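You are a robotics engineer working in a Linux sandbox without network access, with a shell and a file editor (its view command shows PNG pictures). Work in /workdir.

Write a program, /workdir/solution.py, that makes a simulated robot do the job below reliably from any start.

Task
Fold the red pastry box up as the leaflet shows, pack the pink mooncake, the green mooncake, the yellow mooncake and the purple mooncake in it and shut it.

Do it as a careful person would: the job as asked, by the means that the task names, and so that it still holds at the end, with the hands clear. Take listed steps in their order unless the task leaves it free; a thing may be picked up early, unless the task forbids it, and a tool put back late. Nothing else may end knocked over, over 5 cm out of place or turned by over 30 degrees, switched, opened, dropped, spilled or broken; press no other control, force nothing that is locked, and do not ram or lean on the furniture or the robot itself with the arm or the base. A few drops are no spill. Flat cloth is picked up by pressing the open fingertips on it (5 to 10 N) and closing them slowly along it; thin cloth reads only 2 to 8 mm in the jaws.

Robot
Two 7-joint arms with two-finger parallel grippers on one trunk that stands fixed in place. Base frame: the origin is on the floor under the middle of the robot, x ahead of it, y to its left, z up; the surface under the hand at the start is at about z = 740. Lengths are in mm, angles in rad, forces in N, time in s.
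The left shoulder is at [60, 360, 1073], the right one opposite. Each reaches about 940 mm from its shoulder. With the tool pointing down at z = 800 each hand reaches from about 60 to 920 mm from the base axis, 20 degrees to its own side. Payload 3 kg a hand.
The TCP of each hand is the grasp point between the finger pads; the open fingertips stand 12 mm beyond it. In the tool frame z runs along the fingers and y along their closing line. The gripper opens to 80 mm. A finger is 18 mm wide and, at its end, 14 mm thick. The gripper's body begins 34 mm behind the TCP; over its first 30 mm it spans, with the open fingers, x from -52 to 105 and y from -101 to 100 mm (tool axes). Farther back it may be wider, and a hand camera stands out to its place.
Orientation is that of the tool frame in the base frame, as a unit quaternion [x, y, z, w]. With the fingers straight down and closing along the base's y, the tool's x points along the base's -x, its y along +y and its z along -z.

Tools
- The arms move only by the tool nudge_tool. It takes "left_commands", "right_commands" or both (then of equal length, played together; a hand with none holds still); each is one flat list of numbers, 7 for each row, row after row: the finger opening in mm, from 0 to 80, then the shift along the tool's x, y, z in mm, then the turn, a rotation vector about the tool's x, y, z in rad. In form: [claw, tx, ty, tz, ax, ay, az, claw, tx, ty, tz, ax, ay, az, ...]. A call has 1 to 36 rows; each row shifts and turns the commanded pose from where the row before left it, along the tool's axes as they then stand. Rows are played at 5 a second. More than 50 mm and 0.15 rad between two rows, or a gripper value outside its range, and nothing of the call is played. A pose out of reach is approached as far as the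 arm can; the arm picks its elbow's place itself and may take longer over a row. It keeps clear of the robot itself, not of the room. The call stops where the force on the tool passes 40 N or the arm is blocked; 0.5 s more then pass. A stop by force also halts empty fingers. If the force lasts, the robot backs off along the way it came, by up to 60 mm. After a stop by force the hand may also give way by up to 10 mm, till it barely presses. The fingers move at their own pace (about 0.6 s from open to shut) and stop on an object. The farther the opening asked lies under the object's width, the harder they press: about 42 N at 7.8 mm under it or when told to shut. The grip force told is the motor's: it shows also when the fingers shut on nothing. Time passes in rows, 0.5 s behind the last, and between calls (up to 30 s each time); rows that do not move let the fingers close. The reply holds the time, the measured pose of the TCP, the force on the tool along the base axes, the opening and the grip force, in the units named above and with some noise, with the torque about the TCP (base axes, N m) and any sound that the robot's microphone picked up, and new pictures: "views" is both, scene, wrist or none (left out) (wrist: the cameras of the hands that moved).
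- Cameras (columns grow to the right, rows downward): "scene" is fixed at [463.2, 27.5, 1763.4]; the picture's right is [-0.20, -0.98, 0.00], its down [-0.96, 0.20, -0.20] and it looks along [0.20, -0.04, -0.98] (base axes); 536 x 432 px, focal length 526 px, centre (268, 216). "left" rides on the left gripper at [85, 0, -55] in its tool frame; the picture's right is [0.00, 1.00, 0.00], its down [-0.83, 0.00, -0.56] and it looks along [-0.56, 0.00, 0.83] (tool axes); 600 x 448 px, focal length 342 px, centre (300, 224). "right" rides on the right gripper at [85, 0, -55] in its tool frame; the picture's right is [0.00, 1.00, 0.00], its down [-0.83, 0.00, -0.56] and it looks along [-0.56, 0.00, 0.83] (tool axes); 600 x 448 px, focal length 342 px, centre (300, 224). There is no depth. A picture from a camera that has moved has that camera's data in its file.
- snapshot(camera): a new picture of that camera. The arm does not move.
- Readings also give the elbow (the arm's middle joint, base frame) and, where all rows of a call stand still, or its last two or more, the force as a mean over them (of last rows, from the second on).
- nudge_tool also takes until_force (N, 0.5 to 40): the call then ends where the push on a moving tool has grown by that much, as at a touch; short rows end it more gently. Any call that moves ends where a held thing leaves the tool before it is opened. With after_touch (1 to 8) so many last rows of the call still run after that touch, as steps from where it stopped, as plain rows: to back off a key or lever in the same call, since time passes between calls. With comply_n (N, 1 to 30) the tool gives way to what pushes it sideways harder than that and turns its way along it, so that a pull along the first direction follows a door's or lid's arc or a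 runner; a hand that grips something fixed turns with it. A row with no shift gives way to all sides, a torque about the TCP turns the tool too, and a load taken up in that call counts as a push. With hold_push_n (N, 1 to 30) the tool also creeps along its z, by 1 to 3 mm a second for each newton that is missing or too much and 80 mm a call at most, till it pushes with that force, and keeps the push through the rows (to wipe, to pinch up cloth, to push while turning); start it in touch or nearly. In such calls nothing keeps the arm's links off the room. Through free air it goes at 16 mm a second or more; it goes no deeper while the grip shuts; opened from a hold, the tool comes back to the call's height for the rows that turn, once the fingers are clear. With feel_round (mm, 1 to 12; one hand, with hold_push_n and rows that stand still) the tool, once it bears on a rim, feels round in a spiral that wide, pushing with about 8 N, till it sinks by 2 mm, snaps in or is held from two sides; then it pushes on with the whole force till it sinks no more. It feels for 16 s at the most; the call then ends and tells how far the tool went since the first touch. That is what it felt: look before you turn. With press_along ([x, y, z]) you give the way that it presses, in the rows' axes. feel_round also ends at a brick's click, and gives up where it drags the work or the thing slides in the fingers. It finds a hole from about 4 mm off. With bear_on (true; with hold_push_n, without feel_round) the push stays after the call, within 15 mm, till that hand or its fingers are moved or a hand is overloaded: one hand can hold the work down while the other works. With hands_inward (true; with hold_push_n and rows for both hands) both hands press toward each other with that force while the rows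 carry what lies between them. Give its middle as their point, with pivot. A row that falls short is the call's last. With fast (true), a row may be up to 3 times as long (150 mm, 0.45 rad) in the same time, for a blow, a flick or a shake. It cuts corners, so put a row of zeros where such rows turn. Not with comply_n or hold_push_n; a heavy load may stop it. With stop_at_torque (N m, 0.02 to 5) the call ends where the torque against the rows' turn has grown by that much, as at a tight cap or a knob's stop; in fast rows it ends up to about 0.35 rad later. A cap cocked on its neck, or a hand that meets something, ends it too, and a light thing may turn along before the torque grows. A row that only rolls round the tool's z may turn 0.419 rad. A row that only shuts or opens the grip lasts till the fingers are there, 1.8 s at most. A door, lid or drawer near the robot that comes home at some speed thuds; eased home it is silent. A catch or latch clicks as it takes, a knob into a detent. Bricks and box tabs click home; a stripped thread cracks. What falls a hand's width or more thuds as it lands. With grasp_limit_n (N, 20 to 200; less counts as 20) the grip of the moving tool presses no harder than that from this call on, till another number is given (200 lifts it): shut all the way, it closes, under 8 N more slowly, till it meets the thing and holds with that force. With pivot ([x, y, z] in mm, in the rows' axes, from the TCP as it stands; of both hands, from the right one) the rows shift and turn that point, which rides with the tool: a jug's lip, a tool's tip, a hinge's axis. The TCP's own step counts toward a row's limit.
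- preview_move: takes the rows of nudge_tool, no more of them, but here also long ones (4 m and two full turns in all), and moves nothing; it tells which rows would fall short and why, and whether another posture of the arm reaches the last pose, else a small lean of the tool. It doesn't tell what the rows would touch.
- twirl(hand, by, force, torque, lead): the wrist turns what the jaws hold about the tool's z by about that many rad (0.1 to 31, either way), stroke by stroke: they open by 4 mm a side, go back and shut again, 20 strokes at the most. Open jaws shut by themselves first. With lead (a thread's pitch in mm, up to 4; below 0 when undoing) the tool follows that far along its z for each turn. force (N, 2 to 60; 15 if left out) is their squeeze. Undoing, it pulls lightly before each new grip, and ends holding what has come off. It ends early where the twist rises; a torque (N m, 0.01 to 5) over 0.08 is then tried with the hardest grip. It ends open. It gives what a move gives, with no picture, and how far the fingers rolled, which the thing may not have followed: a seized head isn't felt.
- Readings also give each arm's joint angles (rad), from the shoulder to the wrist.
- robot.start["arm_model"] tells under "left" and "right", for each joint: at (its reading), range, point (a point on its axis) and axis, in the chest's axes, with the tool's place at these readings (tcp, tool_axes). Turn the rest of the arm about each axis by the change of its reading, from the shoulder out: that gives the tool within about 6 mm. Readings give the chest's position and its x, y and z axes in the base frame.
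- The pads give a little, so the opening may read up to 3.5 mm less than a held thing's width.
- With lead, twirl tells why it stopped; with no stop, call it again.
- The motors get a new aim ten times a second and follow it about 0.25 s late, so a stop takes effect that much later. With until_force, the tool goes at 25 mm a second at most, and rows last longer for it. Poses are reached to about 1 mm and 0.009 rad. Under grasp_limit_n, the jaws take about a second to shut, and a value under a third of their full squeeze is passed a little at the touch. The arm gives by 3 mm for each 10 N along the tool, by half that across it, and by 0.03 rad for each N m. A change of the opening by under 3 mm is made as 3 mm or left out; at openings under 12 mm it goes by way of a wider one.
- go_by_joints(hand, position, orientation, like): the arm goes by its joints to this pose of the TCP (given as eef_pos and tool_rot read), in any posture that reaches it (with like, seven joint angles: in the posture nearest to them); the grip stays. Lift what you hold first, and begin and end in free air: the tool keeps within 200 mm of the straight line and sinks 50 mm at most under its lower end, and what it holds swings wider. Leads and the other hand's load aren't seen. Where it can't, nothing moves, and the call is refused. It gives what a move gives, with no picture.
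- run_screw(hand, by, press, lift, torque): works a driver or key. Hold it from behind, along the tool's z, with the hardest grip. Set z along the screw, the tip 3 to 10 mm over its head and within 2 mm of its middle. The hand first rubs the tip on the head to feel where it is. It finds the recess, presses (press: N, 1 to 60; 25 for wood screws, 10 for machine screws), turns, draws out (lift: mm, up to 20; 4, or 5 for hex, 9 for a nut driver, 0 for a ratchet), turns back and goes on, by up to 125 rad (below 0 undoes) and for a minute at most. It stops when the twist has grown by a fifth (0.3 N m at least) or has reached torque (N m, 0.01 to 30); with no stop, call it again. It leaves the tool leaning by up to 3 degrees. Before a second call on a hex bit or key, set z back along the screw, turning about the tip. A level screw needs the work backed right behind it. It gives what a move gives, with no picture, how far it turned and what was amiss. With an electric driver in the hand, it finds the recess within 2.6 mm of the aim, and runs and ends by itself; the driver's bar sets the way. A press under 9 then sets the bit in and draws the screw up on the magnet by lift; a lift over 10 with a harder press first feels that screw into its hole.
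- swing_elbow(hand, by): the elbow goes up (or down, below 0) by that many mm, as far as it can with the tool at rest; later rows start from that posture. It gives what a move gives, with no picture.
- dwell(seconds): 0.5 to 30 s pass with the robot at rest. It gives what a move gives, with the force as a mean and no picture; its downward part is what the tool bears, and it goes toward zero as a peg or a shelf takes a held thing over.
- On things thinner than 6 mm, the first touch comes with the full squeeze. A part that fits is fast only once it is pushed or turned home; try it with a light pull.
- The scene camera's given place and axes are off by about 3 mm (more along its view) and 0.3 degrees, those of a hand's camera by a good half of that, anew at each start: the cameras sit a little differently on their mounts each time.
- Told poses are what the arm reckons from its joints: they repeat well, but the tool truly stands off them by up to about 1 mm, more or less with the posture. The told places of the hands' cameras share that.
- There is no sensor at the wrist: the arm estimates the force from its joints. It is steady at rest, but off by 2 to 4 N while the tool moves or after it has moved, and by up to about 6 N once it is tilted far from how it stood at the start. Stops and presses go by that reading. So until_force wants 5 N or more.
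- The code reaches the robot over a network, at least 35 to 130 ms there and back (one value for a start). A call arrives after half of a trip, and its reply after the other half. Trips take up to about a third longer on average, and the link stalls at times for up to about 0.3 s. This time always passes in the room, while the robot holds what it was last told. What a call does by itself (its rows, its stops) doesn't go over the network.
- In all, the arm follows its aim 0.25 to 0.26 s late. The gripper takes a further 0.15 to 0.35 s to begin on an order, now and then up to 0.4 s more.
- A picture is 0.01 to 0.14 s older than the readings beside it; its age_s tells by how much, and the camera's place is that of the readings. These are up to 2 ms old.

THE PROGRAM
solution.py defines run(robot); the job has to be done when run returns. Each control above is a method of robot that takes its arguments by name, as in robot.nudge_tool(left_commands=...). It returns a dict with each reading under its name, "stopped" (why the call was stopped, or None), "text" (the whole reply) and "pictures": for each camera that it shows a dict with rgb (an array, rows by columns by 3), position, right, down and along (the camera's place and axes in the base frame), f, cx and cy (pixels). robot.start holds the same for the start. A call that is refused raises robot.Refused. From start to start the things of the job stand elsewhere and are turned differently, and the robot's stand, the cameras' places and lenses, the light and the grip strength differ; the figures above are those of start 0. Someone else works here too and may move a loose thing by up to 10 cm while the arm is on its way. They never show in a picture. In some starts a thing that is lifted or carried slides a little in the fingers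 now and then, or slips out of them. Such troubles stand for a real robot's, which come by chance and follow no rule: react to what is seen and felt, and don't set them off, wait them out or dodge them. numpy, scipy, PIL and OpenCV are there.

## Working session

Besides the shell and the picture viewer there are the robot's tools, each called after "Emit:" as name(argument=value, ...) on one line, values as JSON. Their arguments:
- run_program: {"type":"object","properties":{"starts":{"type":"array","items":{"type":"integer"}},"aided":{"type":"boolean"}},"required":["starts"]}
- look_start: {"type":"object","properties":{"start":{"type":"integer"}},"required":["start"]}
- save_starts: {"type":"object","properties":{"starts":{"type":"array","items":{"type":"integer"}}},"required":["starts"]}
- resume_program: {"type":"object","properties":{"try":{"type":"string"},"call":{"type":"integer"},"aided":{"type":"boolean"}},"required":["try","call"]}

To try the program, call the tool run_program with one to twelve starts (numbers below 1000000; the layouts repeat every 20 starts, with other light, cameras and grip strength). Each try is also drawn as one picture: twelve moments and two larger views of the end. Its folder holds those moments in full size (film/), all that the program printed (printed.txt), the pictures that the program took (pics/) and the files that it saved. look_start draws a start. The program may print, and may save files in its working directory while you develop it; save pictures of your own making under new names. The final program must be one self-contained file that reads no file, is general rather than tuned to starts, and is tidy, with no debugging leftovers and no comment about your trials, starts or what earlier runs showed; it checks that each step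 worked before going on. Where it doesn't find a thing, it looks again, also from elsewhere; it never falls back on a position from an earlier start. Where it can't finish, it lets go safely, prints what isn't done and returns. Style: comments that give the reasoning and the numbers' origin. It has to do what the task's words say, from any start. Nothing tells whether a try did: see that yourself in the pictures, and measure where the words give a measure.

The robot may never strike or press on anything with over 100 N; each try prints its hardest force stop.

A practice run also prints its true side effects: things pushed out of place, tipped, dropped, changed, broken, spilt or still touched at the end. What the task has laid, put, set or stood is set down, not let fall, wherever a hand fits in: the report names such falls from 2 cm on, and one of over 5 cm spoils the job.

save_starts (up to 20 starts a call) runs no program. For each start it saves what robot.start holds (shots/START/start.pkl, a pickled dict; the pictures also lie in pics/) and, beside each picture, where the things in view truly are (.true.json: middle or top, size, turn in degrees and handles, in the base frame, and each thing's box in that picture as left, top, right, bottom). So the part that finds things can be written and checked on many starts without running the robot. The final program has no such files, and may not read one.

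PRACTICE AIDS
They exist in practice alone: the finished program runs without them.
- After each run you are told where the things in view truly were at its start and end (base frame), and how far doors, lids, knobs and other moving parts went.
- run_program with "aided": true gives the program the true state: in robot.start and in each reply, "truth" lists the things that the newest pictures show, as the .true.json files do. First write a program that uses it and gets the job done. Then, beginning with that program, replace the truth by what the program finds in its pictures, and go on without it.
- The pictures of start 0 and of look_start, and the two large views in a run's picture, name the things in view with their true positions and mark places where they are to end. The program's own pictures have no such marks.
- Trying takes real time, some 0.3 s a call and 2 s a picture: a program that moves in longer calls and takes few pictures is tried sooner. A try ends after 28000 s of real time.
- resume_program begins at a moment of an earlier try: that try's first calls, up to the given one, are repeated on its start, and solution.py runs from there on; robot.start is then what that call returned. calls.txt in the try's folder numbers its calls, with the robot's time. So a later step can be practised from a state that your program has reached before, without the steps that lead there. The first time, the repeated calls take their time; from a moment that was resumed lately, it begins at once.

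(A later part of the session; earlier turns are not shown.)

Emit:
resume_program(try="056_start3", call=94, aided=true)

```text
start 3: the program ran to its end; ended at 475 s after 138 calls; force stops 0; side effects: none; picture: runs/057_start3/film.png
truly, at the start (base frame, mm): red pastry box middle [587.0, 116.0, 750.0], turned 180.0 degrees; pink mooncake middle [513.0, 362.0, 760.0], turned 149.0 degrees; red pastry box inside top [587.0, 114.0, 752.0], turned 180.0 degrees; green mooncake middle [546.0, -371.0, 757.0], turned -61.0 degrees; yellow mooncake middle [737.0, 293.0, 760.0], turned -5.0 degrees; purple mooncake middle [748.0, -278.0, 759.0], turned -95.0 degrees; red pastry box lid flap middle [585.0, -194.0, 750.0], turned to 0.0 degrees (shut 90.0, open 0.0); red pastry box right lid wing middle [493.0, -98.0, 750.0], turned to 0.0 degrees (shut 90.0, open 0.0); red pastry box lid middle [585.0, -95.0, 750.0], turned to 0.0 degrees (shut 90.0, open 0.0); red pastry box left lid wing middle [678.0, -99.0, 750.0], turned to 0.0 degrees (shut 90.0, open 0.0); red pastry box right back ear middle [483.0, 9.0, 750.0], turned to 0.0 degrees (shut 90.0, open 0.0); red pastry box back wall middle [586.0, 8.0, 750.0], turned to -0.0 degrees (shut 90.0, open 0.0); red pastry box right front ear middle [484.0, 224.0, 750.0], turned to -0.0 degrees (shut 90.0, open 0.0); maple pastry board middle [586.0, 22.0, 744.0], turned -90.0 degrees; red pastry box inner wall middle [588.0, 283.0, 750.0], turned to 0.0 degrees (shut 90.0, open 0.0); red pastry box wall top middle [588.0, 254.0, 750.0], turned to 0.0 degrees (shut 90.0, open 0.0)
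truly, at the end (base frame, mm): red pastry box middle [587.0, 186.0, 751.0], turned 178.0 degrees; pink mooncake middle [514.0, 362.0, 760.0], turned 149.0 degrees; red pastry box inside top [587.0, 184.0, 752.0], turned 178.0 degrees; green mooncake middle [547.0, -373.0, 757.0], turned -61.0 degrees; yellow mooncake middle [738.0, 293.0, 760.0], turned -5.0 degrees; purple mooncake middle [752.0, -278.0, 758.0], turned -96.0 degrees; red pastry box right back ear middle [537.0, 105.0, 777.0], turned to 81.7 degrees (shut 90.0, open 0.0); red pastry box left back ear middle [632.0, 102.0, 777.0], turned to 81.6 degrees (shut 90.0, open 0.0); red pastry box back wall middle [584.0, 77.0, 751.0], turned to -0.0 degrees (shut 90.0, open 0.0); maple pastry board middle [587.0, 22.0, 744.0], turned -90.0 degrees; red pastry box lid middle [580.0, -26.0, 750.0], turned to 0.0 degrees (shut 90.0, open 0.0); red pastry box right lid wing middle [510.0, -27.0, 771.0], turned to 93.4 degrees (shut 90.0, open 0.0); red pastry box left lid wing middle [651.0, -31.0, 771.0], turned to 94.6 degrees (shut 90.0, open 0.0); red pastry box right side middle [511.0, 188.0, 777.0], turned to 90.2 degrees (shut 90.0, open 0.0); red pastry box left side middle [663.0, 183.0, 777.0], turned to 90.5 degrees (shut 90.0, open 0.0); red pastry box lid flap middle [577.0, -124.0, 750.0], turned to 0.0 degrees (shut 90.0, open 0.0)
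truly, parts that move: red pastry box lid flap turns from 90 (shut) to 0 (open) degrees: 0 at the start, -0.1 to 1.5 on the way, 0 at the end; red pastry box right lid wing turns from 90 (shut) to 0 (open) degrees: 0 at the start, 0 to 159.5 on the way, 93.4 at the end; red pastry box lid turns from 90 (shut) to 0 (open) degrees: 0 at the start, -1.9 to 0.8 on the way, 0 at the end; red pastry box left lid wing turns from 90 (shut) to 0 (open) degrees: 0 at the start, 0 to 161.5 on the way, 94.6 at the end; red pastry box right back ear turns from 90 (shut) to 0 (open) degrees: 0 at the start, -46.2 to 144 on the way, 81.7 at the end; red pastry box back wall turns from 90 (shut) to 0 (open) degrees: -0 at the start, -1.1 to 2.1 on the way, -0 at the end; red pastry box right front ear turns from 90 (shut) to 0 (open) degrees: -0 at the start, -45.9 to 144.4 on the way, 89.6 at the end; red pastry box inner wall turns from 90 (shut) to 0 (open) degrees: 0 at the start, 0 to 109.9 on the way, 89.3 at the end
the lid's flap: the box is not where it was
the lid's flap: the left hand did not get where it was sent
the lid's flap: the box is not where it was
```

```bash
cd /workdir; G="STEP|FIT.*[a-z] [0-9]|PRINT|STOP|FAIL|DONE|heard|PLAN [-0-9]" W=170 ./lg
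```

```text
/workdir/runs/057_start3/
STEP 4 the back ears call 94
FIT moved 1.0 err -0.7,0.7,-0.0 
FIT moved 0.8 err -0.4,-0.1,-0.1 far back ear -11(-10) near back ear -22(-20)
FIT moved 0.7 err -0.5,0.0,0.1 far back ear 81(82)
FIT moved 0.8 err -0.6,0.2,-0.0 near back ear 81(82)
STEP 5 the front wall call 120
FIT moved 0.3 err -0.8,0.4,-0.1 
FIT moved 2.2 err -1.5,-0.1,-0.0 
141 front_wall:1069 t294 l e1,-2,9 F-9,1,23 w9.5/21.0 heard=click, click | IW=100 WT=80
FIT moved 4.4 err -0.4,-0.2,0.0 front wall 89(90)
STEP 6 setting the near back ear call 147
FIT moved 1.2 err -1.3,0.3,0.2 
STEP 7 setting the far back ear call 154
FIT moved 42.1 err -1.2,0.3,0.2 
STEP 8 the near lid wing call 161
FIT moved 40.7 err -1.5,-1.8,-0.0 
FIT moved 2.1 err -0.1,-0.2,0.0 
FIT moved 17.2 err -0.1,-0.7,0.0 near wing 122(93)
STEP 9 the far lid wing call 184
FIT moved 1.9 err -1.2,0.1,0.0 
FIT moved 1.6 err -0.1,-0.6,-0.1 
FIT moved 6.3 err -0.6,-0.2,-0.7 far wing 95(95)
STEP 10 the lid's flap call 208
FIT moved 3.0 err -1.6,0.1,0.2 
FIT moved 9.8 err -9.3,0.5,1.6 
PRINT the lid's flap: the box is not where it was
PRINT the lid's flap: the left hand did not get where it was sent
FIT moved 9.9 err -1.3,0.2,0.2 
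FIT moved 10.8 err -9.9,0.9,1.7 
PRINT the lid's flap: the box is not where it was
FAILED the lid's flap
the lid's flap: the box is not where it was
the lid's flap: the left hand did not get where it was sent
the lid's flap: the box is not where it was
```

```bash
cd /workdir && ls && wc -l src/*.py && cat src/a_model.py
```

```text
__pycache__
box.py
col.py
dev.py
ed.py
job.py
lastpics.py
lay.py
lg
lib0.py
lib1.py
lib2.py
mk
mock.py
mont.py
mp.py
outl.py
pics
runs
shots
smoke.py
solution.py
src
start0
tc.py
tl.py
tr.py
tv.py
v
vis0.py
  185 src/a_model.py
  303 src/b_vision.py
  140 src/c_rig.py
  113 src/d_plan.py
  395 src/e_job.py
  257 src/f_pack.py
 1393 total
"""Fold the red pastry box, pack the four mooncakes in it and shut it.

Lengths are in mm, forces in N and angles in degrees unless a name says otherwise.

Most places are given in the box's frame: its origin lies on the board under the middle of the
box's floor, u runs across the blank away from the robot, v along it toward the lid, z up.  The
hand on the lid's side is the "rear" hand, the other one the "front" hand.  As a rule one hand
holds the card down while the other folds it.
"""
from collections import namedtuple
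from functools import partial

import cv2
import numpy as np
from scipy.spatial import cKDTree
from scipy.spatial.transform import Rotation

HANDS = ("left", "right")
CAKES = ("pink", "green", "yellow", "purple")
Z = np.array([0.0, 0.0, 1.0])

# The room: the task gives the table's height, the rest is the size of the things on it.
TABLE_Z = 740.0
BOARD_Z = 749.0
BOARD_HALF = np.array([160.0, 380.0])
CAKE_RADIUS, CAKE_HEIGHT = 23.5, 22.0
CARD = 3.0
LEAFLET_HALF, LEAFLET_HEIGHT, LEAFLET_SLOPE = 210.0, 265.0, 0.51  # an A3 sheet that leans back by 27

# The gripper, from the robot's description: the tips stand 12 beyond the TCP, and a finger is 18
# wide and, pad included, 13.5 thick at its tip.
TIP, FINGER_HALF, FINGER = 12.0, 9.0, 13.5
SHOULDER = {"left": np.array([60.0, 360.0, 1073.0]), "right": np.array([60.0, -360.0, 1073.0])}
# The arm gives 3 mm for 10 N along the tool; pads and card add a little.
STIFFNESS = 2.6


class Trouble(Exception):
    """Something that keeps the present step from being finished."""


def sin(degrees):
    return np.sin(np.radians(degrees))


def cos(degrees):
    return np.cos(np.radians(degrees))


def unit(vector):
    return np.asarray(vector, float) / np.linalg.norm(vector)


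def turned(rotvec_rad):
    return Rotation.from_rotvec(np.asarray(rotvec_rad, float)).as_matrix()


def turn_between(first, second):
    """The rotation vector (rad, in the first one's axes) from one orientation to another."""
    return Rotation.from_matrix(first.T @ second).as_rotvec()


def wrapped(degrees):
    return (degrees + 180) % 360 - 180


def pointing_down(toward_camera):
    """The tool's axes with the fingers straight down and the camera on the given side."""
    x = unit(toward_camera)
    return np.column_stack([x, np.cross(-Z, x), -Z])


# ----------------------------------------------------------------------------------- the blank

Panel = namedtuple("Panel", "parent hinge outward outline")
Pose = namedtuple("Pose", "p R w")  # the TCP, the tool's axes and the opening

# The blank's creases and lengths, measured on its outline.
SIDE_U, WALL = 76.5, 53.0
EAR_V = 78.3
END_V = 81.5
INNER_END_V = -192.0
LID_V, LID = 134.7, 153.0
FLAP_V, FLAP = 287.6, 43.4
WING_U, WING = 72.0, 43.0
RIM = WALL + 1.5


def blank_panels():
    """Each panel with its parent, a point of its crease, the way it extends, and its outline."""
    def strip(half, v0, v1):
        return [(-half, v0), (half, v0), (half, v1), (-half, v1)]

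    panels = {
        "floor": Panel(None, None, None, strip(SIDE_U, -END_V, END_V)),
        "front wall": Panel("floor", (0, -END_V), (0, -1), strip(77.5, -134.5, -END_V)),
        "wall top": Panel("front wall", (0, -134.5), (0, -1), strip(74, -141.3, -134.5)),
        "inner wall": Panel("wall top", (0, -141.3), (0, -1),
                            [(-70.7, -191.7), (70.7, -191.7), (74, -141.3), (-74, -141.3)]),
        "back wall": Panel("floor", (0, END_V), (0, 1), strip(77.5, END_V, LID_V)),
        "lid": Panel("back wall", (0, LID_V), (0, 1), strip(72.5, LID_V, FLAP_V)),
        "flap": Panel("lid", (0, FLAP_V), (0, 1),
                      [(-67, FLAP_V), (67, FLAP_V), (55.5, 331.7), (-55.5, 331.7)]),
    }
    wall = [(SIDE_U, -79), (129.6, -79), (129.6, 79), (SIDE_U, 79)]
    ear = [(80, EAR_V), (127.3, EAR_V), (127.3, 118), (117, 137.6), (80, 137.6)]
    wing = [(WING_U, 141), (84.3, 146), (95, 156), (106.7, 172.7), (116.5, 192), (116.7, 263),
            (WING_U, 281)]
    for side, s in (("near", -1), ("far", 1)):
        panels[f"{side} wall"] = Panel("floor", (s * SIDE_U, 0), (s, 0),
                                       [(s * u, v) for u, v in wall])
        panels[f"{side} wing"] = Panel("lid", (s * WING_U, 0), (s, 0),
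                                       [(s * u, v) for u, v in wing])
        for end, e in (("front", -1), ("back", 1)):
            panels[f"{side} {end} ear"] = Panel(f"{side} wall", (0, e * EAR_V), (0, e),
                                                [(s * u, e * v) for u, v in ear])
    return panels


PANELS = blank_panels()
CREASES = [name for name, panel in PANELS.items() if panel.parent]
SLABS = {name: np.array([(u, v, z) for z in (0, CARD) for u, v in panel.outline], float)
         for name, panel in PANELS.items()}
SIDE_NAME = {-1: "near", 1: "far"}


class Frame:
    """A frame on the board: its origin, and the heading of its v axis in the base frame."""

    def __init__(self, x, y, heading):
        self.place = np.array([x, y, heading], float)
        self.origin = np.array([x, y, BOARD_Z])
        self.v = np.array([cos(heading), sin(heading), 0.0])
        self.u = np.cross(self.v, Z) * (1 if self.v[1] > 0 else -1)
        self.axes = np.array([self.u, self.v, Z])

    def way(self, u, v, z=0.0):
        return np.array([u, v, z]) @ self.axes

    def point(self, u, v, z=0.0):
        return self.origin + self.way(u, v, z)

    def local(self, points):
        return (np.asarray(points) - self.origin) @ self.axes.T


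class Box(Frame):
    """The box's place and the angles of its creases (0 is flat)."""

    def __init__(self, x, y, heading, angles=None):
        super().__init__(x, y, heading)
        self.angles = dict(angles or dict.fromkeys(CREASES, 0.0))
        self.rear, self.front = HANDS if self.v[1] > 0 else HANDS[::-1]

    def folded(self, angles):
        return Box(*self.place, {**self.angles, **angles})

    def shape(self):
        """The corners of every panel, in the box's frame."""
        moves, corners = {None: (np.eye(3), np.zeros(3))}, {}
        for name, panel in PANELS.items():
            R, t = moves[panel.parent]
            if panel.parent:
                out, angle = np.array([*panel.outward, 0.0]), self.angles[name]
                hinge = np.array([*panel.hinge, CARD / 2])
                fold = (np.eye(3) + (cos(angle) - 1) * (np.outer(out, out) + np.outer(Z, Z))
                        + sin(angle) * (np.outer(Z, out) - np.outer(out, Z)))
                R, t = R @ fold, t + R @ (hinge - fold @ hinge)
            moves[name] = R, t
            corners[name] = SLABS[name] @ R.T + t
        return corners

    def corners(self):
        """The corners of every panel, in the base frame."""
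        return {name: self.origin + c @ self.axes for name, c in self.shape().items()}

    def tool(self, camera, lean=(0, 0)):
        """The tool's axes, fingers down: its camera toward (u, v), its wrist leant to (u, v)."""
        return turned(np.radians(np.cross(Z, self.way(*lean)))) @ pointing_down(self.way(*camera))

    def pose(self, place, R, w=0.0, at=(0, 0, TIP)):
        """The pose that puts the tool's point `at` on the box's point `place`."""
        return Pose(self.point(*place) - R @ np.array(at, float), R, w)
```

```bash
cd /workdir && cat src/b_vision.py
```

```text
# -------------------------------------------------------------------------------------- seeing

# Colours as (ln R/G, ln G/B), which shade and exposure leave alone.  A camera's cast shifts all
# of them by up to 0.07; the nearest two lie 0.23 apart.
COLOURS = {"card": (1.04, 0.22), "board": (0.18, 0.32), "table": (0.31, 0.51), "grey": (0.05, 0.07),
           "pink": (0.50, 0.02), "green": (-0.10, 0.61), "yellow": (0.24, 0.90),
           "purple": (0.32, -0.28)}
CARD_EDGE = 0.57  # ln R/G of a pixel that is half card and half board
# A camera's "mount" says how it is off: its place (mm) and its axes (rad) as it sees them, and
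# the x and y by which its arm's reckoning is off.  The spreads are from the robot's description.
MOUNT_SPREAD = {"scene": [3, 3, 6] + [0.005] * 3 + [0.01] * 2,
                **dict.fromkeys(HANDS, [1.7] * 3 + [0.003] * 3 + [0.7] * 2)}


class View:
    """A picture with its camera and the colours of its pixels."""

    def __init__(self, camera, picture, mount):
        self.camera, self.mount = camera, mount
        self.eye = np.array(picture["position"], float)
        self.axes = np.array([picture[k] for k in ("right", "down", "along")], float)
        self.f = picture["f"]
        self.centre = np.array([picture["cx"], picture["cy"]]) - 0.5
        rgb = cv2.GaussianBlur(np.asarray(picture["rgb"], np.float32), (0, 0), 0.7)
        log = np.log(rgb + 2)
        self.chroma = log[..., :2] - log[..., 1:]
        off = np.stack([np.linalg.norm(self.chroma - np.float32(c), axis=2)
                        for c in COLOURS.values()])
        # Very dark pixels have no colour to speak of.
        self.kind = np.where(rgb.max(axis=2) > 28, off.argmin(axis=0), list(COLOURS).index("grey"))
        self.size = self.kind.shape

    def shows(self, *colours):
        return np.isin(self.kind, [list(COLOURS).index(c) for c in colours])

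    def project(self, points, mount=None):
        mount = self.mount if mount is None else mount
        q = (np.asarray(points) - self.eye - [*mount[6:], 0]) @ self.axes.T
        q = q + mount[:3] + np.cross(mount[3:6], q)
        return self.centre + self.f * q[..., :2] / np.maximum(q[..., 2:], 15)

    def at_height(self, pixels, z):
        """The points at height z that these pixels show."""
        q = (np.asarray(pixels, float) - self.centre) / self.f
        q = np.concatenate([q, np.ones_like(q[..., :1])], axis=-1)
        rays = (q - np.cross(self.mount[3:6], q)) @ self.axes
        eye = self.eye + [*self.mount[6:], 0] - self.mount[:3] @ self.axes
        return eye + rays * (z - eye[2]) / np.minimum(rays[..., 2:], -1e-3)

    def silhouette(self, corners):
        mask = np.zeros(self.size, np.uint8)
        for points in corners.values():
            hull = cv2.convexHull(np.round(self.project(points) * 8).astype(np.int32))
            cv2.fillConvexPoly(mask, hull, 1, shift=3)
        return mask


def sample(image, pixels):
    """The image's values at these pixels (rows by columns by 2); 0 outside it."""
    pixels = np.asarray(pixels, np.float32)
    return cv2.remap(np.asarray(image, np.float32), pixels[..., 0], pixels[..., 1], cv2.INTER_LINEAR)


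def ground(middle, half, cell):
    """A square grid of points on the board's plane; its rows run along x."""
    steps = np.arange(-half, half + 1) * cell
    x, y = np.meshgrid(middle[0] + steps, middle[1] + steps, indexing="ij")
    return np.dstack([x, y, np.full_like(x, BOARD_Z)])


def best_match(maps, templates, headings, grid):
    """The place and heading where the templates agree best with the maps, and how well."""
    best = (-np.inf,)
    for heading in headings:
        shapes = templates(heading)
        score = sum(cv2.matchTemplate(m, t, cv2.TM_CCORR) for m, t in zip(maps, shapes))
        if score.max() > best[0]:
            row, column = np.unravel_index(score.argmax(), score.shape)
            half = len(shapes[0]) // 2
            best = (score.max(), *grid[row + half, column + half, :2], heading)
    return best[1:]


def search_box(views, guess, shift, headings):
    """The box's rough place, up to `shift` from the guess, by its shadow on the board's plane."""
    cell, half = 4.0, 100
    grid = ground(guess.origin, half + int(shift / cell), cell)
    maps = [sample(1.0 * v.shows("card") - v.shows("board", "table"), v.project(grid))
            for v in views]

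    def templates(heading):
        corners = Box(*guess.place[:2], heading, guess.angles).corners().values()
        shadows = []
        for view in views:
            shadow = np.zeros((2 * half + 1,) * 2, np.float32)
            for c in corners:
                cast = view.eye + (c - view.eye) * (BOARD_Z - view.eye[2]) / (c[:, 2:] - view.eye[2])
                cells = (cast - guess.origin)[:, 1::-1] / cell + half
                cv2.fillConvexPoly(shadow, cv2.convexHull(np.round(cells).astype(np.int32)), 1)
            shadows.append(shadow)
        return shadows

    return Box(*best_match(maps, templates, headings, grid), guess.angles)


def outline_points(view, box):
    """Points every 5 mm along the box's silhouette, each a share of the way between two corners."""
    corners = box.corners()
    mask = view.silhouette(corners)
    first, ends, shares, normals = 0, [], [], []
    for points in corners.values():
        pixels = view.project(points)
        hull = cv2.convexHull(pixels.astype(np.float32), returnPoints=False)[:, 0]
        for a, b in zip(hull, np.roll(hull, 1)):
            count = int(np.linalg.norm(points[a] - points[b]) / 5)
            along = pixels[b] - pixels[a]
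            if count and np.linalg.norm(along) > 3:
                normal = unit([along[1], -along[0]])
                normal *= np.sign(normal @ (pixels[a] + pixels[b] - 2 * pixels.mean(axis=0))) or 1
                ends += [(first + a, first + b)] * count
                shares += list((np.arange(count) + 0.5) / count)
                normals += [normal] * count
        first += len(points)
    ends, shares, normals = np.array(ends), np.array(shares)[:, None], np.array(normals)
    every = np.vstack(list(corners.values()))
    pixels = view.project(every[ends[:, 0]] * (1 - shares) + every[ends[:, 1]] * shares)
    beside = pixels[:, None] + normals[:, None] * np.array([2.0, 4.5])[:, None]
    free = (sample(1 - mask, beside) > 0.9).all(axis=1)
    return ends[free], shares[free], normals[free], pixels[free]


def card_edges(view, pixels, normals, reach):
    """How far along its normal each pixel is from where card gives way to wood; else nan."""
    steps = np.arange(-reach - 3, reach + 3.5, 0.5)
    lines = pixels[:, None] + normals[:, None] * steps[:, None]
    red = sample(view.chroma[..., 0], lines) - CARD_EDGE
    wood = sample(view.shows("board", "table"), lines) > 0.5
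    a, b = red[:, 6:-7], red[:, 7:-6]
    edge = (a > 0) & (b <= 0) & (red[:, 2:-11] > 0.1) & wood[:, 13:]
    offsets = np.where(edge, steps[6:-7] + 0.5 * a / np.maximum(a - b, 1e-6), np.inf)
    nearest = offsets[np.arange(len(pixels)), np.abs(offsets).argmin(axis=1)]
    return np.where(np.isfinite(nearest), nearest, np.nan)


def fit_box(views, box, creases=(), calibrate=False):
    """Fit the box's silhouette to the card's edges in the pictures.

    The box's place and the named creases are free; with `calibrate` so are the cameras' mounts,
    which the views share with all later ones.  Returns the box and the number of edge points
    that agree with it.
    """
    mounts = {v.camera: v.mount for v in views} if calibrate else {}
    count = 3 + len(creases)
    start = np.concatenate([box.place, [box.angles[c] for c in creases], np.zeros(8 * len(mounts))])
    spread = np.concatenate([[50, 50, 20], [8] * len(creases), *[MOUNT_SPREAD[c] for c in mounts]])

    def unpack(x):
        return (Box(*x[:3], {**box.angles, **dict(zip(creases, x[3:count]))}),
                dict(zip(mounts, x[count:].reshape(-1, 8))))

    def predicted(x, found):
        model, own = unpack(x)
        every = np.vstack(list(model.corners().values()))
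        return np.concatenate([
            (view.project(every[ends[:, 0]] * (1 - shares) + every[ends[:, 1]] * shares,
                          own.get(view.camera)) * normals).sum(axis=1)
            for view, ends, shares, normals in found])

    x, agreeing = start.copy(), 0
    for reach in (14, 12, 9, 6, 4, 3, 3):
        found, misses = [], []
        for view in views:
            ends, shares, normals, pixels = outline_points(view, unpack(x)[0])
            if len(pixels):
                offsets = card_edges(view, pixels, normals, reach)
                seen = ~np.isnan(offsets)
                found.append((view, ends[seen], shares[seen], normals[seen]))
                misses += list(offsets[seen])
        if len(misses) < 30:
            return box, 0
        misses, now = np.array(misses), predicted(x, found)
        slopes = np.column_stack([(predicted(x + nudge, found) - now) * 100
                                  for nudge in np.diag(spread / 100)])
        # Neighbouring points share their errors, so each counts as if it were good to 1.5 pixels.
        weights = 1 / (1 + (misses / (reach / 3)) ** 2) / 1.5 ** 2
        x = x + spread * np.linalg.solve(slopes.T * weights @ slopes + np.eye(len(x)),
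                                         slopes.T @ (weights * misses) - (x - start) / spread)
        for camera, mount in unpack(x)[1].items():
            mounts[camera][:] = mount
        agreeing = int((np.abs(misses) < 1.5).sum())
    return unpack(x)[0], agreeing


def likeliest_angle(views, box, crease):
    """The crease's angle whose silhouette covers most card and least wood."""
    maps = [1.0 * v.shows("card") - v.shows("board", "table") for v in views]
    angles = np.arange(-70 if crease.endswith(" ear") else 0, 125, 4)
    scores = np.array([sum((v.silhouette(box.folded({crease: a}).corners()) * m).sum()
                           for v, m in zip(views, maps)) for a in angles])
    # Among angles that the pictures can't tell apart, the one nearest to the model's is taken.
    return float(angles[np.argmax(scores - 3 * np.abs(angles - box.angles[crease]))])


def find_board(views, box):
    """The board: the pale oblong on the orange table, somewhere under the blank."""
    cell, half = 3.0, 150
    grid = ground(box.point(0, 70), half + 50, cell)
    pale = np.zeros(grid.shape[:2], np.float32)
    for view in views:
        pixels = view.project(grid)
        wood = sample(view.shows("board", "table"), pixels) > 0.99
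        if wood.sum() > 2000:
            # Parting the two woods in each picture by itself takes its colour cast out.
            tint = sample(view.chroma.sum(axis=2), pixels)
            level = np.mean(np.percentile(tint[wood], [8, 70]))
            pale += wood * np.clip((level - tint) / 0.08, -1, 1)

    def templates(heading):
        frame = Frame(*box.point(0, 70)[:2], heading)
        out = (np.abs(frame.local(ground(frame.origin, half, cell))[..., :2]) - BOARD_HALF).max(axis=2)
        return [np.float32(np.clip(-out / cell, -1, 1) * (np.abs(out) < 20))]

    heading = box.place[2]
    for turns in (np.arange(-36, 37, 2), np.arange(-2, 2.1, 0.4)):
        x, y, heading = best_match([pale], templates, heading + turns, grid)
    return Frame(x, y, heading)


def find_leaflet(views, board):
    """The middle of the leaflet's foot: the sheet hides the table that shows all round it."""
    heights, along = np.arange(15, 170, 30), np.arange(-180, 181, 40)
    sheet, table = [], []
    for inset, points in ((-7, sheet), (7, table)):
        points += [(h * LEAFLET_SLOPE, s * (LEAFLET_HALF + inset), h) for h in heights for s in (-1, 1)]
        points += [(-inset * LEAFLET_SLOPE, v, 7) if inset < 0 else (-inset, v, 0) for v in along]
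    probes = np.array(sheet + table) + [0, 0, TABLE_Z - BOARD_Z]
    u, v = np.meshgrid(BOARD_HALF[0] + np.arange(10, 160, 4), np.arange(-300, 301, 5))
    feet = board.origin + u.reshape(-1, 1) * board.u + v.reshape(-1, 1) * board.v
    best = (-np.inf,)
    for heading in board.place[2] + np.arange(-20, 21, 2):
        points, score = feet[:, None] + probes @ Frame(0, 0, heading).axes, 0
        for view in views:
            pixels = view.project(points)
            orange = sample(cv2.blur(np.float32(view.shows("table")), (5, 5)), pixels)
            other = sample(cv2.blur(np.float32(~view.shows("table")), (5, 5)), pixels)
            score = score + (orange[:, len(sheet):] * other[:, :len(sheet)]).sum(axis=1)
        if score.max() > best[0]:
            best = (score.max(), *feet[score.argmax(), :2], heading)
    if best[0] < len(sheet) / 2:  # not seen: keep as far from it as if it stood at the board's edge
        return Frame(*board.point(BOARD_HALF[0] + 25, 0)[:2], board.place[2])
    return Frame(*best[1:])


def cake_seat(board, place):
    """How a cake rests at this place: the height of its middle, and the axis it tips about.

    One whose middle is beyond the board's edge leans from that edge down to the table.
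    """
    local = board.local(place)[:2]
    beyond = np.abs(local) - BOARD_HALF
    edge = beyond.argmax()
    height = np.interp(beyond[edge], [0, 20, 26, 30], [0, -4, -5, TABLE_Z - BOARD_Z])
    tips = -6 < beyond[edge] < 30
    return BOARD_Z + CAKE_HEIGHT / 2 + height, board.axes[1 - edge] if tips else None


def cake_silhouette(view, middle, up=Z):
    ring = np.arange(0, 360, 15)
    across = unit(np.cross(up, [0.6, 0.8, 0.0]))
    rim = CAKE_RADIUS * (np.outer(cos(ring), across) + np.outer(sin(ring), np.cross(up, across)))
    return view.project(np.vstack([middle + rim + up * s * CAKE_HEIGHT / 2 for s in (-1, 1)]))


def find_cake(view, colour, board, leaflet, height_at):
    """Where this picture shows the cake's middle and what share of it is in sight; else None."""
    mask = cv2.morphologyEx(view.shows(colour).astype(np.uint8), cv2.MORPH_OPEN, np.ones((3, 3)))
    # The leaflet's drawings have pink in them.
    sheet = np.array([leaflet.point(h * LEAFLET_SLOPE, v, h + TABLE_Z - BOARD_Z)
                      for h in np.linspace(22, LEAFLET_HEIGHT, 6)
                      for v in np.linspace(-LEAFLET_HALF, LEAFLET_HALF, 12)])
    sheet = sheet[(sheet - view.eye) @ view.axes[2] > 30]
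    if len(sheet) > 2:
        mask &= 1 - view.silhouette({"leaflet": sheet})
    best = None
    for contour in cv2.findContours(mask, cv2.RETR_EXTERNAL, cv2.CHAIN_APPROX_SIMPLE)[0]:
        if cv2.contourArea(contour) < 60:
            continue
        seen = cv2.moments(cv2.convexHull(contour))
        target = np.array([seen["m10"], seen["m01"]]) / seen["m00"]
        middle, aim = view.at_height(target, BOARD_Z + CAKE_HEIGHT / 2), target
        if (np.abs(board.local(middle)[:2]) - BOARD_HALF).max() > 220:
            continue
        # In perspective a silhouette's centroid lies a little off the middle's picture.
        for _ in range(3):
            middle = view.at_height(aim, height_at(middle))
            due = cv2.moments(cv2.convexHull(np.float32(cake_silhouette(view, middle))))
            aim = aim + target - np.array([due["m10"], due["m01"]]) / due["m00"]
        share = (cv2.contourArea(contour) + cv2.arcLength(contour, True) / 2) / due["m00"]
        if 0.3 < share < 1.4 and (best is None or abs(share - 1) < abs(best[1] - 1)):
            best = middle, share
    return best
```

```bash
cd /workdir && cat src/c_rig.py src/d_plan.py
```

```text
# -------------------------------------------------------------------------------------- moving

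def twist(hand, pose):
    """How far the wrist is turned from the middle of its range, which ends at about 164."""
    x, _, z = pose.R.T
    level_x = x - (z - Z) * x[2] / (z[2] - 1)
    arm = pose.p - SHOULDER[hand]
    turn = np.degrees(np.arctan2(-level_x[1], -level_x[0]) - np.arctan2(arm[1], arm[0]))
    return wrapped(turn + (45 if hand == "left" else -45))


def stretch(hand, p, z_axis):
    """How far the arm is stretched with its TCP at p; straight, it measures 719.

    The wrist's middle lies 210 behind the TCP and 88 off the tool's axis.
    """
    wrist = p - 210 * z_axis - SHOULDER[hand]
    along = (wrist * z_axis).sum(axis=-1)
    return np.hypot(along, np.sqrt((wrist ** 2).sum(axis=-1) - along ** 2) - 88)


class Rig:
    """The two arms, moved by absolute poses, and the cameras."""

    def __init__(self, robot):
        self.robot, self.reply, self.heard = robot, robot.start, ""
        self.mounts = {camera: np.zeros(8) for camera in MOUNT_SPREAD}
        # The rows are relative to the commanded pose, which differs from the measured one in touch.
        self.aim = {h: self.measured(h)._replace(w=80.0) for h in HANDS}

    def measured(self, hand):
        return Pose(np.add(self.reply[f"{hand}_eef_pos"], [*self.mounts[hand][6:], 0]),
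                    Rotation.from_quat(self.reply[f"{hand}_tool_rot"]).as_matrix(),
                    self.reply[f"{hand}_width"])

    def force(self, hand):
        return np.array(self.reply[f"{hand}_wrist_force"], float)

    def give(self, hand):
        """How far the hand is held back from its commanded place."""
        return self.measured(hand).p - self.aim[hand].p

    def settle(self, hand):
        self.aim[hand] = self.measured(hand)._replace(w=self.aim[hand].w)

    def view(self, camera):
        return View(camera, self.robot.snapshot(camera=camera)["pictures"][camera],
                    self.mounts[camera])

    def dwell(self, seconds):
        self.reply = self.robot.dwell(seconds=seconds)

    def steps(self, paths, step):
        """The paths cut into rows of at most `step` mm and 0.13 rad: a pose for each hand."""
        last, rows = self.aim, []
        for poses in zip(*paths.values()):
            goal = dict(zip(paths, poses))
            shift = {h: goal[h].p - last[h].p for h in goal}
            turn = {h: turn_between(last[h].R, goal[h].R) for h in goal}
            count = int(max(max(np.linalg.norm(shift[h]) / step, np.linalg.norm(turn[h]) / 0.13)
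                            for h in goal) - 1e-6) + 1
            rows += [{h: Pose(last[h].p + shift[h] * k, last[h].R @ turned(turn[h] * k), goal[h].w)
                      for h in goal} for k in np.arange(1, count + 1) / count]
            last = goal
        return rows

    def play(self, paths, step=40.0, **options):
        """Move the hands together through their equally long lists of poses."""
        rows = self.steps(paths, step)
        while rows:
            batch, rows = rows[:36], rows[36:]
            commands = {f"{h}_commands": [] for h in paths}
            for row in batch:
                for h, pose in row.items():
                    was, self.aim[h] = self.aim[h], pose
                    commands[f"{h}_commands"] += [float(x) for x in (
                        pose.w, *was.R.T @ (pose.p - was.p), *turn_between(was.R, pose.R))]
            self.reply = self.robot.nudge_tool(**commands, **options)
            self.heard += str(self.reply.get("heard") or "")
            stop = self.reply["stopped"]
            if stop:
                for h in HANDS:
                    self.settle(h)
                if "left the tool" not in stop:
                    raise Trouble(stop)
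                # A light grip can set this stop off with nothing lost, so the rest of the way is
                # played; the callers look at what they hold.
                h = next(iter(paths))
                done = int(np.argmin([np.linalg.norm(row[h].p - self.aim[h].p) for row in batch]))
                rest = batch[done + 1:] + rows
                rows = self.steps({h: [row[h] for row in rest] for h in paths}, step)

    def move(self, hand, *poses, step=40.0, **options):
        self.play({hand: poses}, step, **options)

    def raised(self, hand, z):
        """The hand's pose with its TCP where fingertips at least z over the board would put it."""
        p, R, w = self.aim[hand]
        return Pose(np.array([p[0], p[1], max(p[2], BOARD_Z + TIP + z)]), R, w)

    def travel(self, goals, clear=80.0):
        """Go through free air, the fingertips at least `clear` over the board, and check it."""
        paths = {}
        for hand, goal in goals.items():
            here = self.raised(hand, clear)
            over = Pose(np.array([*goal.p[:2], max(goal.p[2], BOARD_Z + TIP + clear)]), *goal[1:])
            # The wrist can't turn through its stop, so the turn is laid out the way round it allows.
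            roll = np.radians(twist(hand, over) - twist(hand, here))
            lean = turn_between(turned(Z * roll) @ here.R, over.R)
            paths[hand] = [here] + [Pose(here.p + (over.p - here.p) * k,
                                         turned(Z * roll * k) @ here.R @ turned(lean * k), goal.w)
                                    for k in (1 / 3, 2 / 3, 1)] + [goal] * 2
        self.play(paths, step=30)
        for hand, goal in goals.items():
            if (np.linalg.norm(self.give(hand)) > 8
                    or np.linalg.norm(turn_between(goal.R, self.measured(hand).R)) > 0.06):
                self.settle(hand)
                raise Trouble(f"the {hand} hand did not get where it was sent")
            # In free air the measured pose is the commanded one: this drops the reckoning's drift.
            self.settle(hand)

    def hold(self, hand, pose, force, sideways=np.zeros(3)):
        """Press the fingertips down on the card at this pose, and leave them pressing."""
        p, R, w = pose
        self.move(hand, Pose(p + 5 * Z, R, w), step=15)
        # Pressed down, the arm creeps outward; aiming a little back keeps the card in place.
        back = unit((SHOULDER[hand] - p) * [1, 1, 0])
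        self.move(hand, Pose(p + (0.3 * back - Z) * 0.6 * force / STIFFNESS, R, w), step=4)
        lack = self.force(hand) - (force * Z - sideways)
        self.move(hand, Pose(self.aim[hand].p + lack / STIFFNESS, R, w))
        if self.force(hand)[2] < force / 2:
            raise Trouble("the holding hand found nothing to press on")

    def release(self, hand, clear=80.0):
        """Take the load off first, so that the arm's spring doesn't push the card aside."""
        _, R, w = self.aim[hand]
        self.move(hand, Pose(self.measured(hand).p + 2 * Z, R, w), step=15)
        self.move(hand, self.raised(hand, clear), step=20)


# ------------------------------------------------------------------------------------ planning

LONGEST_STRETCH = 690.0  # 29 short of the straight arm, so that it can still press and follow
CAKE_OPEN = 64.0         # 8 to spare on each side of a cake
DRAG_V = 205.0           # where the rear hand takes the box along: the middle of the lid


def hand_points(pose, spacing=10.0):
    """Points all over the hand at this pose."""
    side = pose.w / 2 + FINGER
    # Each part's bounds in the tool's x and y, and over the fingertips; the fingers widen upward.
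    parts = [(-9, 9, side - FINGER, side + 4, 0, 16), (-9, 9, side - FINGER, side + 13, 16, 46),
             (-31, 31, 0, 101, 46, 110), (-52, 0, 0, 45, 57, 200), (0, 113, 0, 30, 59, 95)]
    points = []
    for part in parts:
        x, y, h = np.meshgrid(*[np.linspace(a, b, int((b - a) / spacing) + 2)
                                for a, b in zip(part[::2], part[1::2])])
        points += [np.column_stack([x.ravel(), s * y.ravel(), TIP - h.ravel()]) for s in (-1, 1)]
    return pose.p + np.vstack(points) @ pose.R.T


def card_points(box, lowest=-np.inf):
    """Points along the edges of all panels and across them, in the box's frame."""
    share = np.linspace(0, 1, 24)[:, None, None, None]
    points = np.vstack([(c[:, None] * share + c * (1 - share)).reshape(-1, 3)
                        for c in box.shape().values()])
    return np.unique(np.round(points[points[:, 2] > lowest] / 2) * 2, axis=0)


def leaflet_gap(leaflet, points):
    """How far the points stay in front of the leaflet, beside it or over it."""
    u, v, z = np.moveaxis(leaflet.local(points), -1, 0)
    height = z + BOARD_Z - TABLE_Z
    return np.maximum.reduce([(height * LEAFLET_SLOPE - u) / np.hypot(1, LEAFLET_SLOPE),
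                              np.abs(v) - LEAFLET_HALF, height - LEAFLET_HEIGHT])


def plan_place(box, board, leaflet, cakes, poses, on_board):
    """Where to slide the box so that the hands can take these poses; None if it may stay.

    The hands must reach them and keep off the cakes and the leaflet, the points `on_board` must
    lie 12 inside the board's edge, which would catch a fingertip, and the card must pass all cakes
    on its way.  The answer is a shift (u + iv) of the lid's middle and a turn (rad) about it.
    """
    square = np.angle(complex(board.u @ box.u, board.u @ box.v))
    turns = [0, square / 2, *(square + np.radians(np.arange(-12, 13, 4)))]
    du, dv, turn = [a.ravel() for a in np.meshgrid(np.arange(-120, 81, 4), np.arange(-150, 151, 10), turns)]
    shift, pivot = du + 1j * dv, 1j * DRAG_V

    def placed(points):
        points = np.asarray(points, float)
        flat = pivot + shift[:, None] + np.exp(1j * turn[:, None]) * (points @ [1, 1j, 0] - pivot)
        return box.origin + np.dstack([flat.real, flat.imag, points[:, 2] + 0 * flat.real]) @ box.axes

    def cake_gaps(points, share):
        """The gaps between these points, carried that share of the way, and each cake."""
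        flat = (box.local(cakes) @ [1, 1j, 0] - pivot - share * shift[:, None])
        flat = flat * np.exp(-1j * share * turn[:, None]) + pivot
        return cKDTree(points[:, :2]).query(np.dstack([flat.real, flat.imag]))[0] - CAKE_RADIUS

    def inside(points):
        return (BOARD_HALF - np.abs(board.local(placed(points))[..., :2])).min(axis=2)

    # Each column of `spare` is how much room is left over for one demand.
    spare = [inside([(u, v, 0) for u in (-70, 70) for v in (-END_V, FLAP_V)])]
    if on_board:
        spare.append(inside([(u, v, 0) for u, v in on_board]) - 12)
    card = low = card_points(box)
    for hand, pose in poses:
        tcp, wrist = np.moveaxis(placed(box.local([pose.p, pose.p - pose.R[:, 2]])), 1, 0)
        spare.append(LONGEST_STRETCH - stretch(hand, tcp, tcp - wrist)[:, None])
        corners = box.local(hand_points(pose, np.inf))
        spare.append(leaflet_gap(leaflet, placed(corners)).min(axis=1, keepdims=True) - 8)
        points = box.local(hand_points(pose))
        # A cake that leans on the board's edge stands 30 high.
        low = np.vstack([low, points[points[:, 2] < 31]])
    if len(cakes):
        spare.append(cake_gaps(low, 1) - 5)
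        at_first = np.minimum(cake_gaps(card, 0), 6)
        passing = np.min([cake_gaps(card, k / 8) for k in range(1, 8)], axis=0) - at_first
        spare.append(np.where(passing < -1, 3 * passing, np.inf))
    spare = np.hstack(spare)
    lack = np.maximum(-spare, 0).sum(axis=1)
    stay = np.argmin(np.abs(shift) + np.abs(turn))
    # A slide ends a few mm off, so a place with 6 to spare is worth some way; so is lying square.
    best = np.argmin(10 * lack + np.maximum(6 - spare, 0).sum(axis=1) + 0.05 * np.abs(shift)
                     + 10 * np.abs(turn - square))
    return (shift[best], turn[best]) if lack[best] < lack[stay] - 1 else None


def plan_grasp(hand, cake, axis, box, leaflet, others):
    """The pose over the cake's middle that keeps the hand farthest from all else, and its merit.

    A cake that tips about `axis` has upright sides only where that axis comes out.
    """
    card = cKDTree(box.origin + card_points(box, lowest=5) @ box.axes)
    base = 0 if axis is None else np.degrees(np.arctan2(axis[1], axis[0])) + 90
    best = (-np.inf, None)
    for turn in range(0, 360, 10):
        R = pointing_down([cos(base + turn), sin(base + turn), 0])
        pose = Pose(cake + TIP * Z, R, CAKE_OPEN)
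        points = hand_points(pose)
        gaps = [card.query(points)[0].min() - 2, leaflet_gap(leaflet, points).min() - 4, 10]
        for other in others:
            gaps.append(np.maximum(np.linalg.norm((points - other)[:, :2], axis=1) - CAKE_RADIUS,
                                   points[:, 2] - other[2] - 20).min())
        merit = (min(gaps) - max(abs(twist(hand, pose)) - 150, 0) - abs(twist(hand, pose)) / 100
                 - max(stretch(hand, pose.p, -Z) - LONGEST_STRETCH, 0)
                 - (0 if axis is None else 25 * abs(sin(turn))))
        best = max(best, (merit, pose), key=lambda pair: pair[0])
    return best
```

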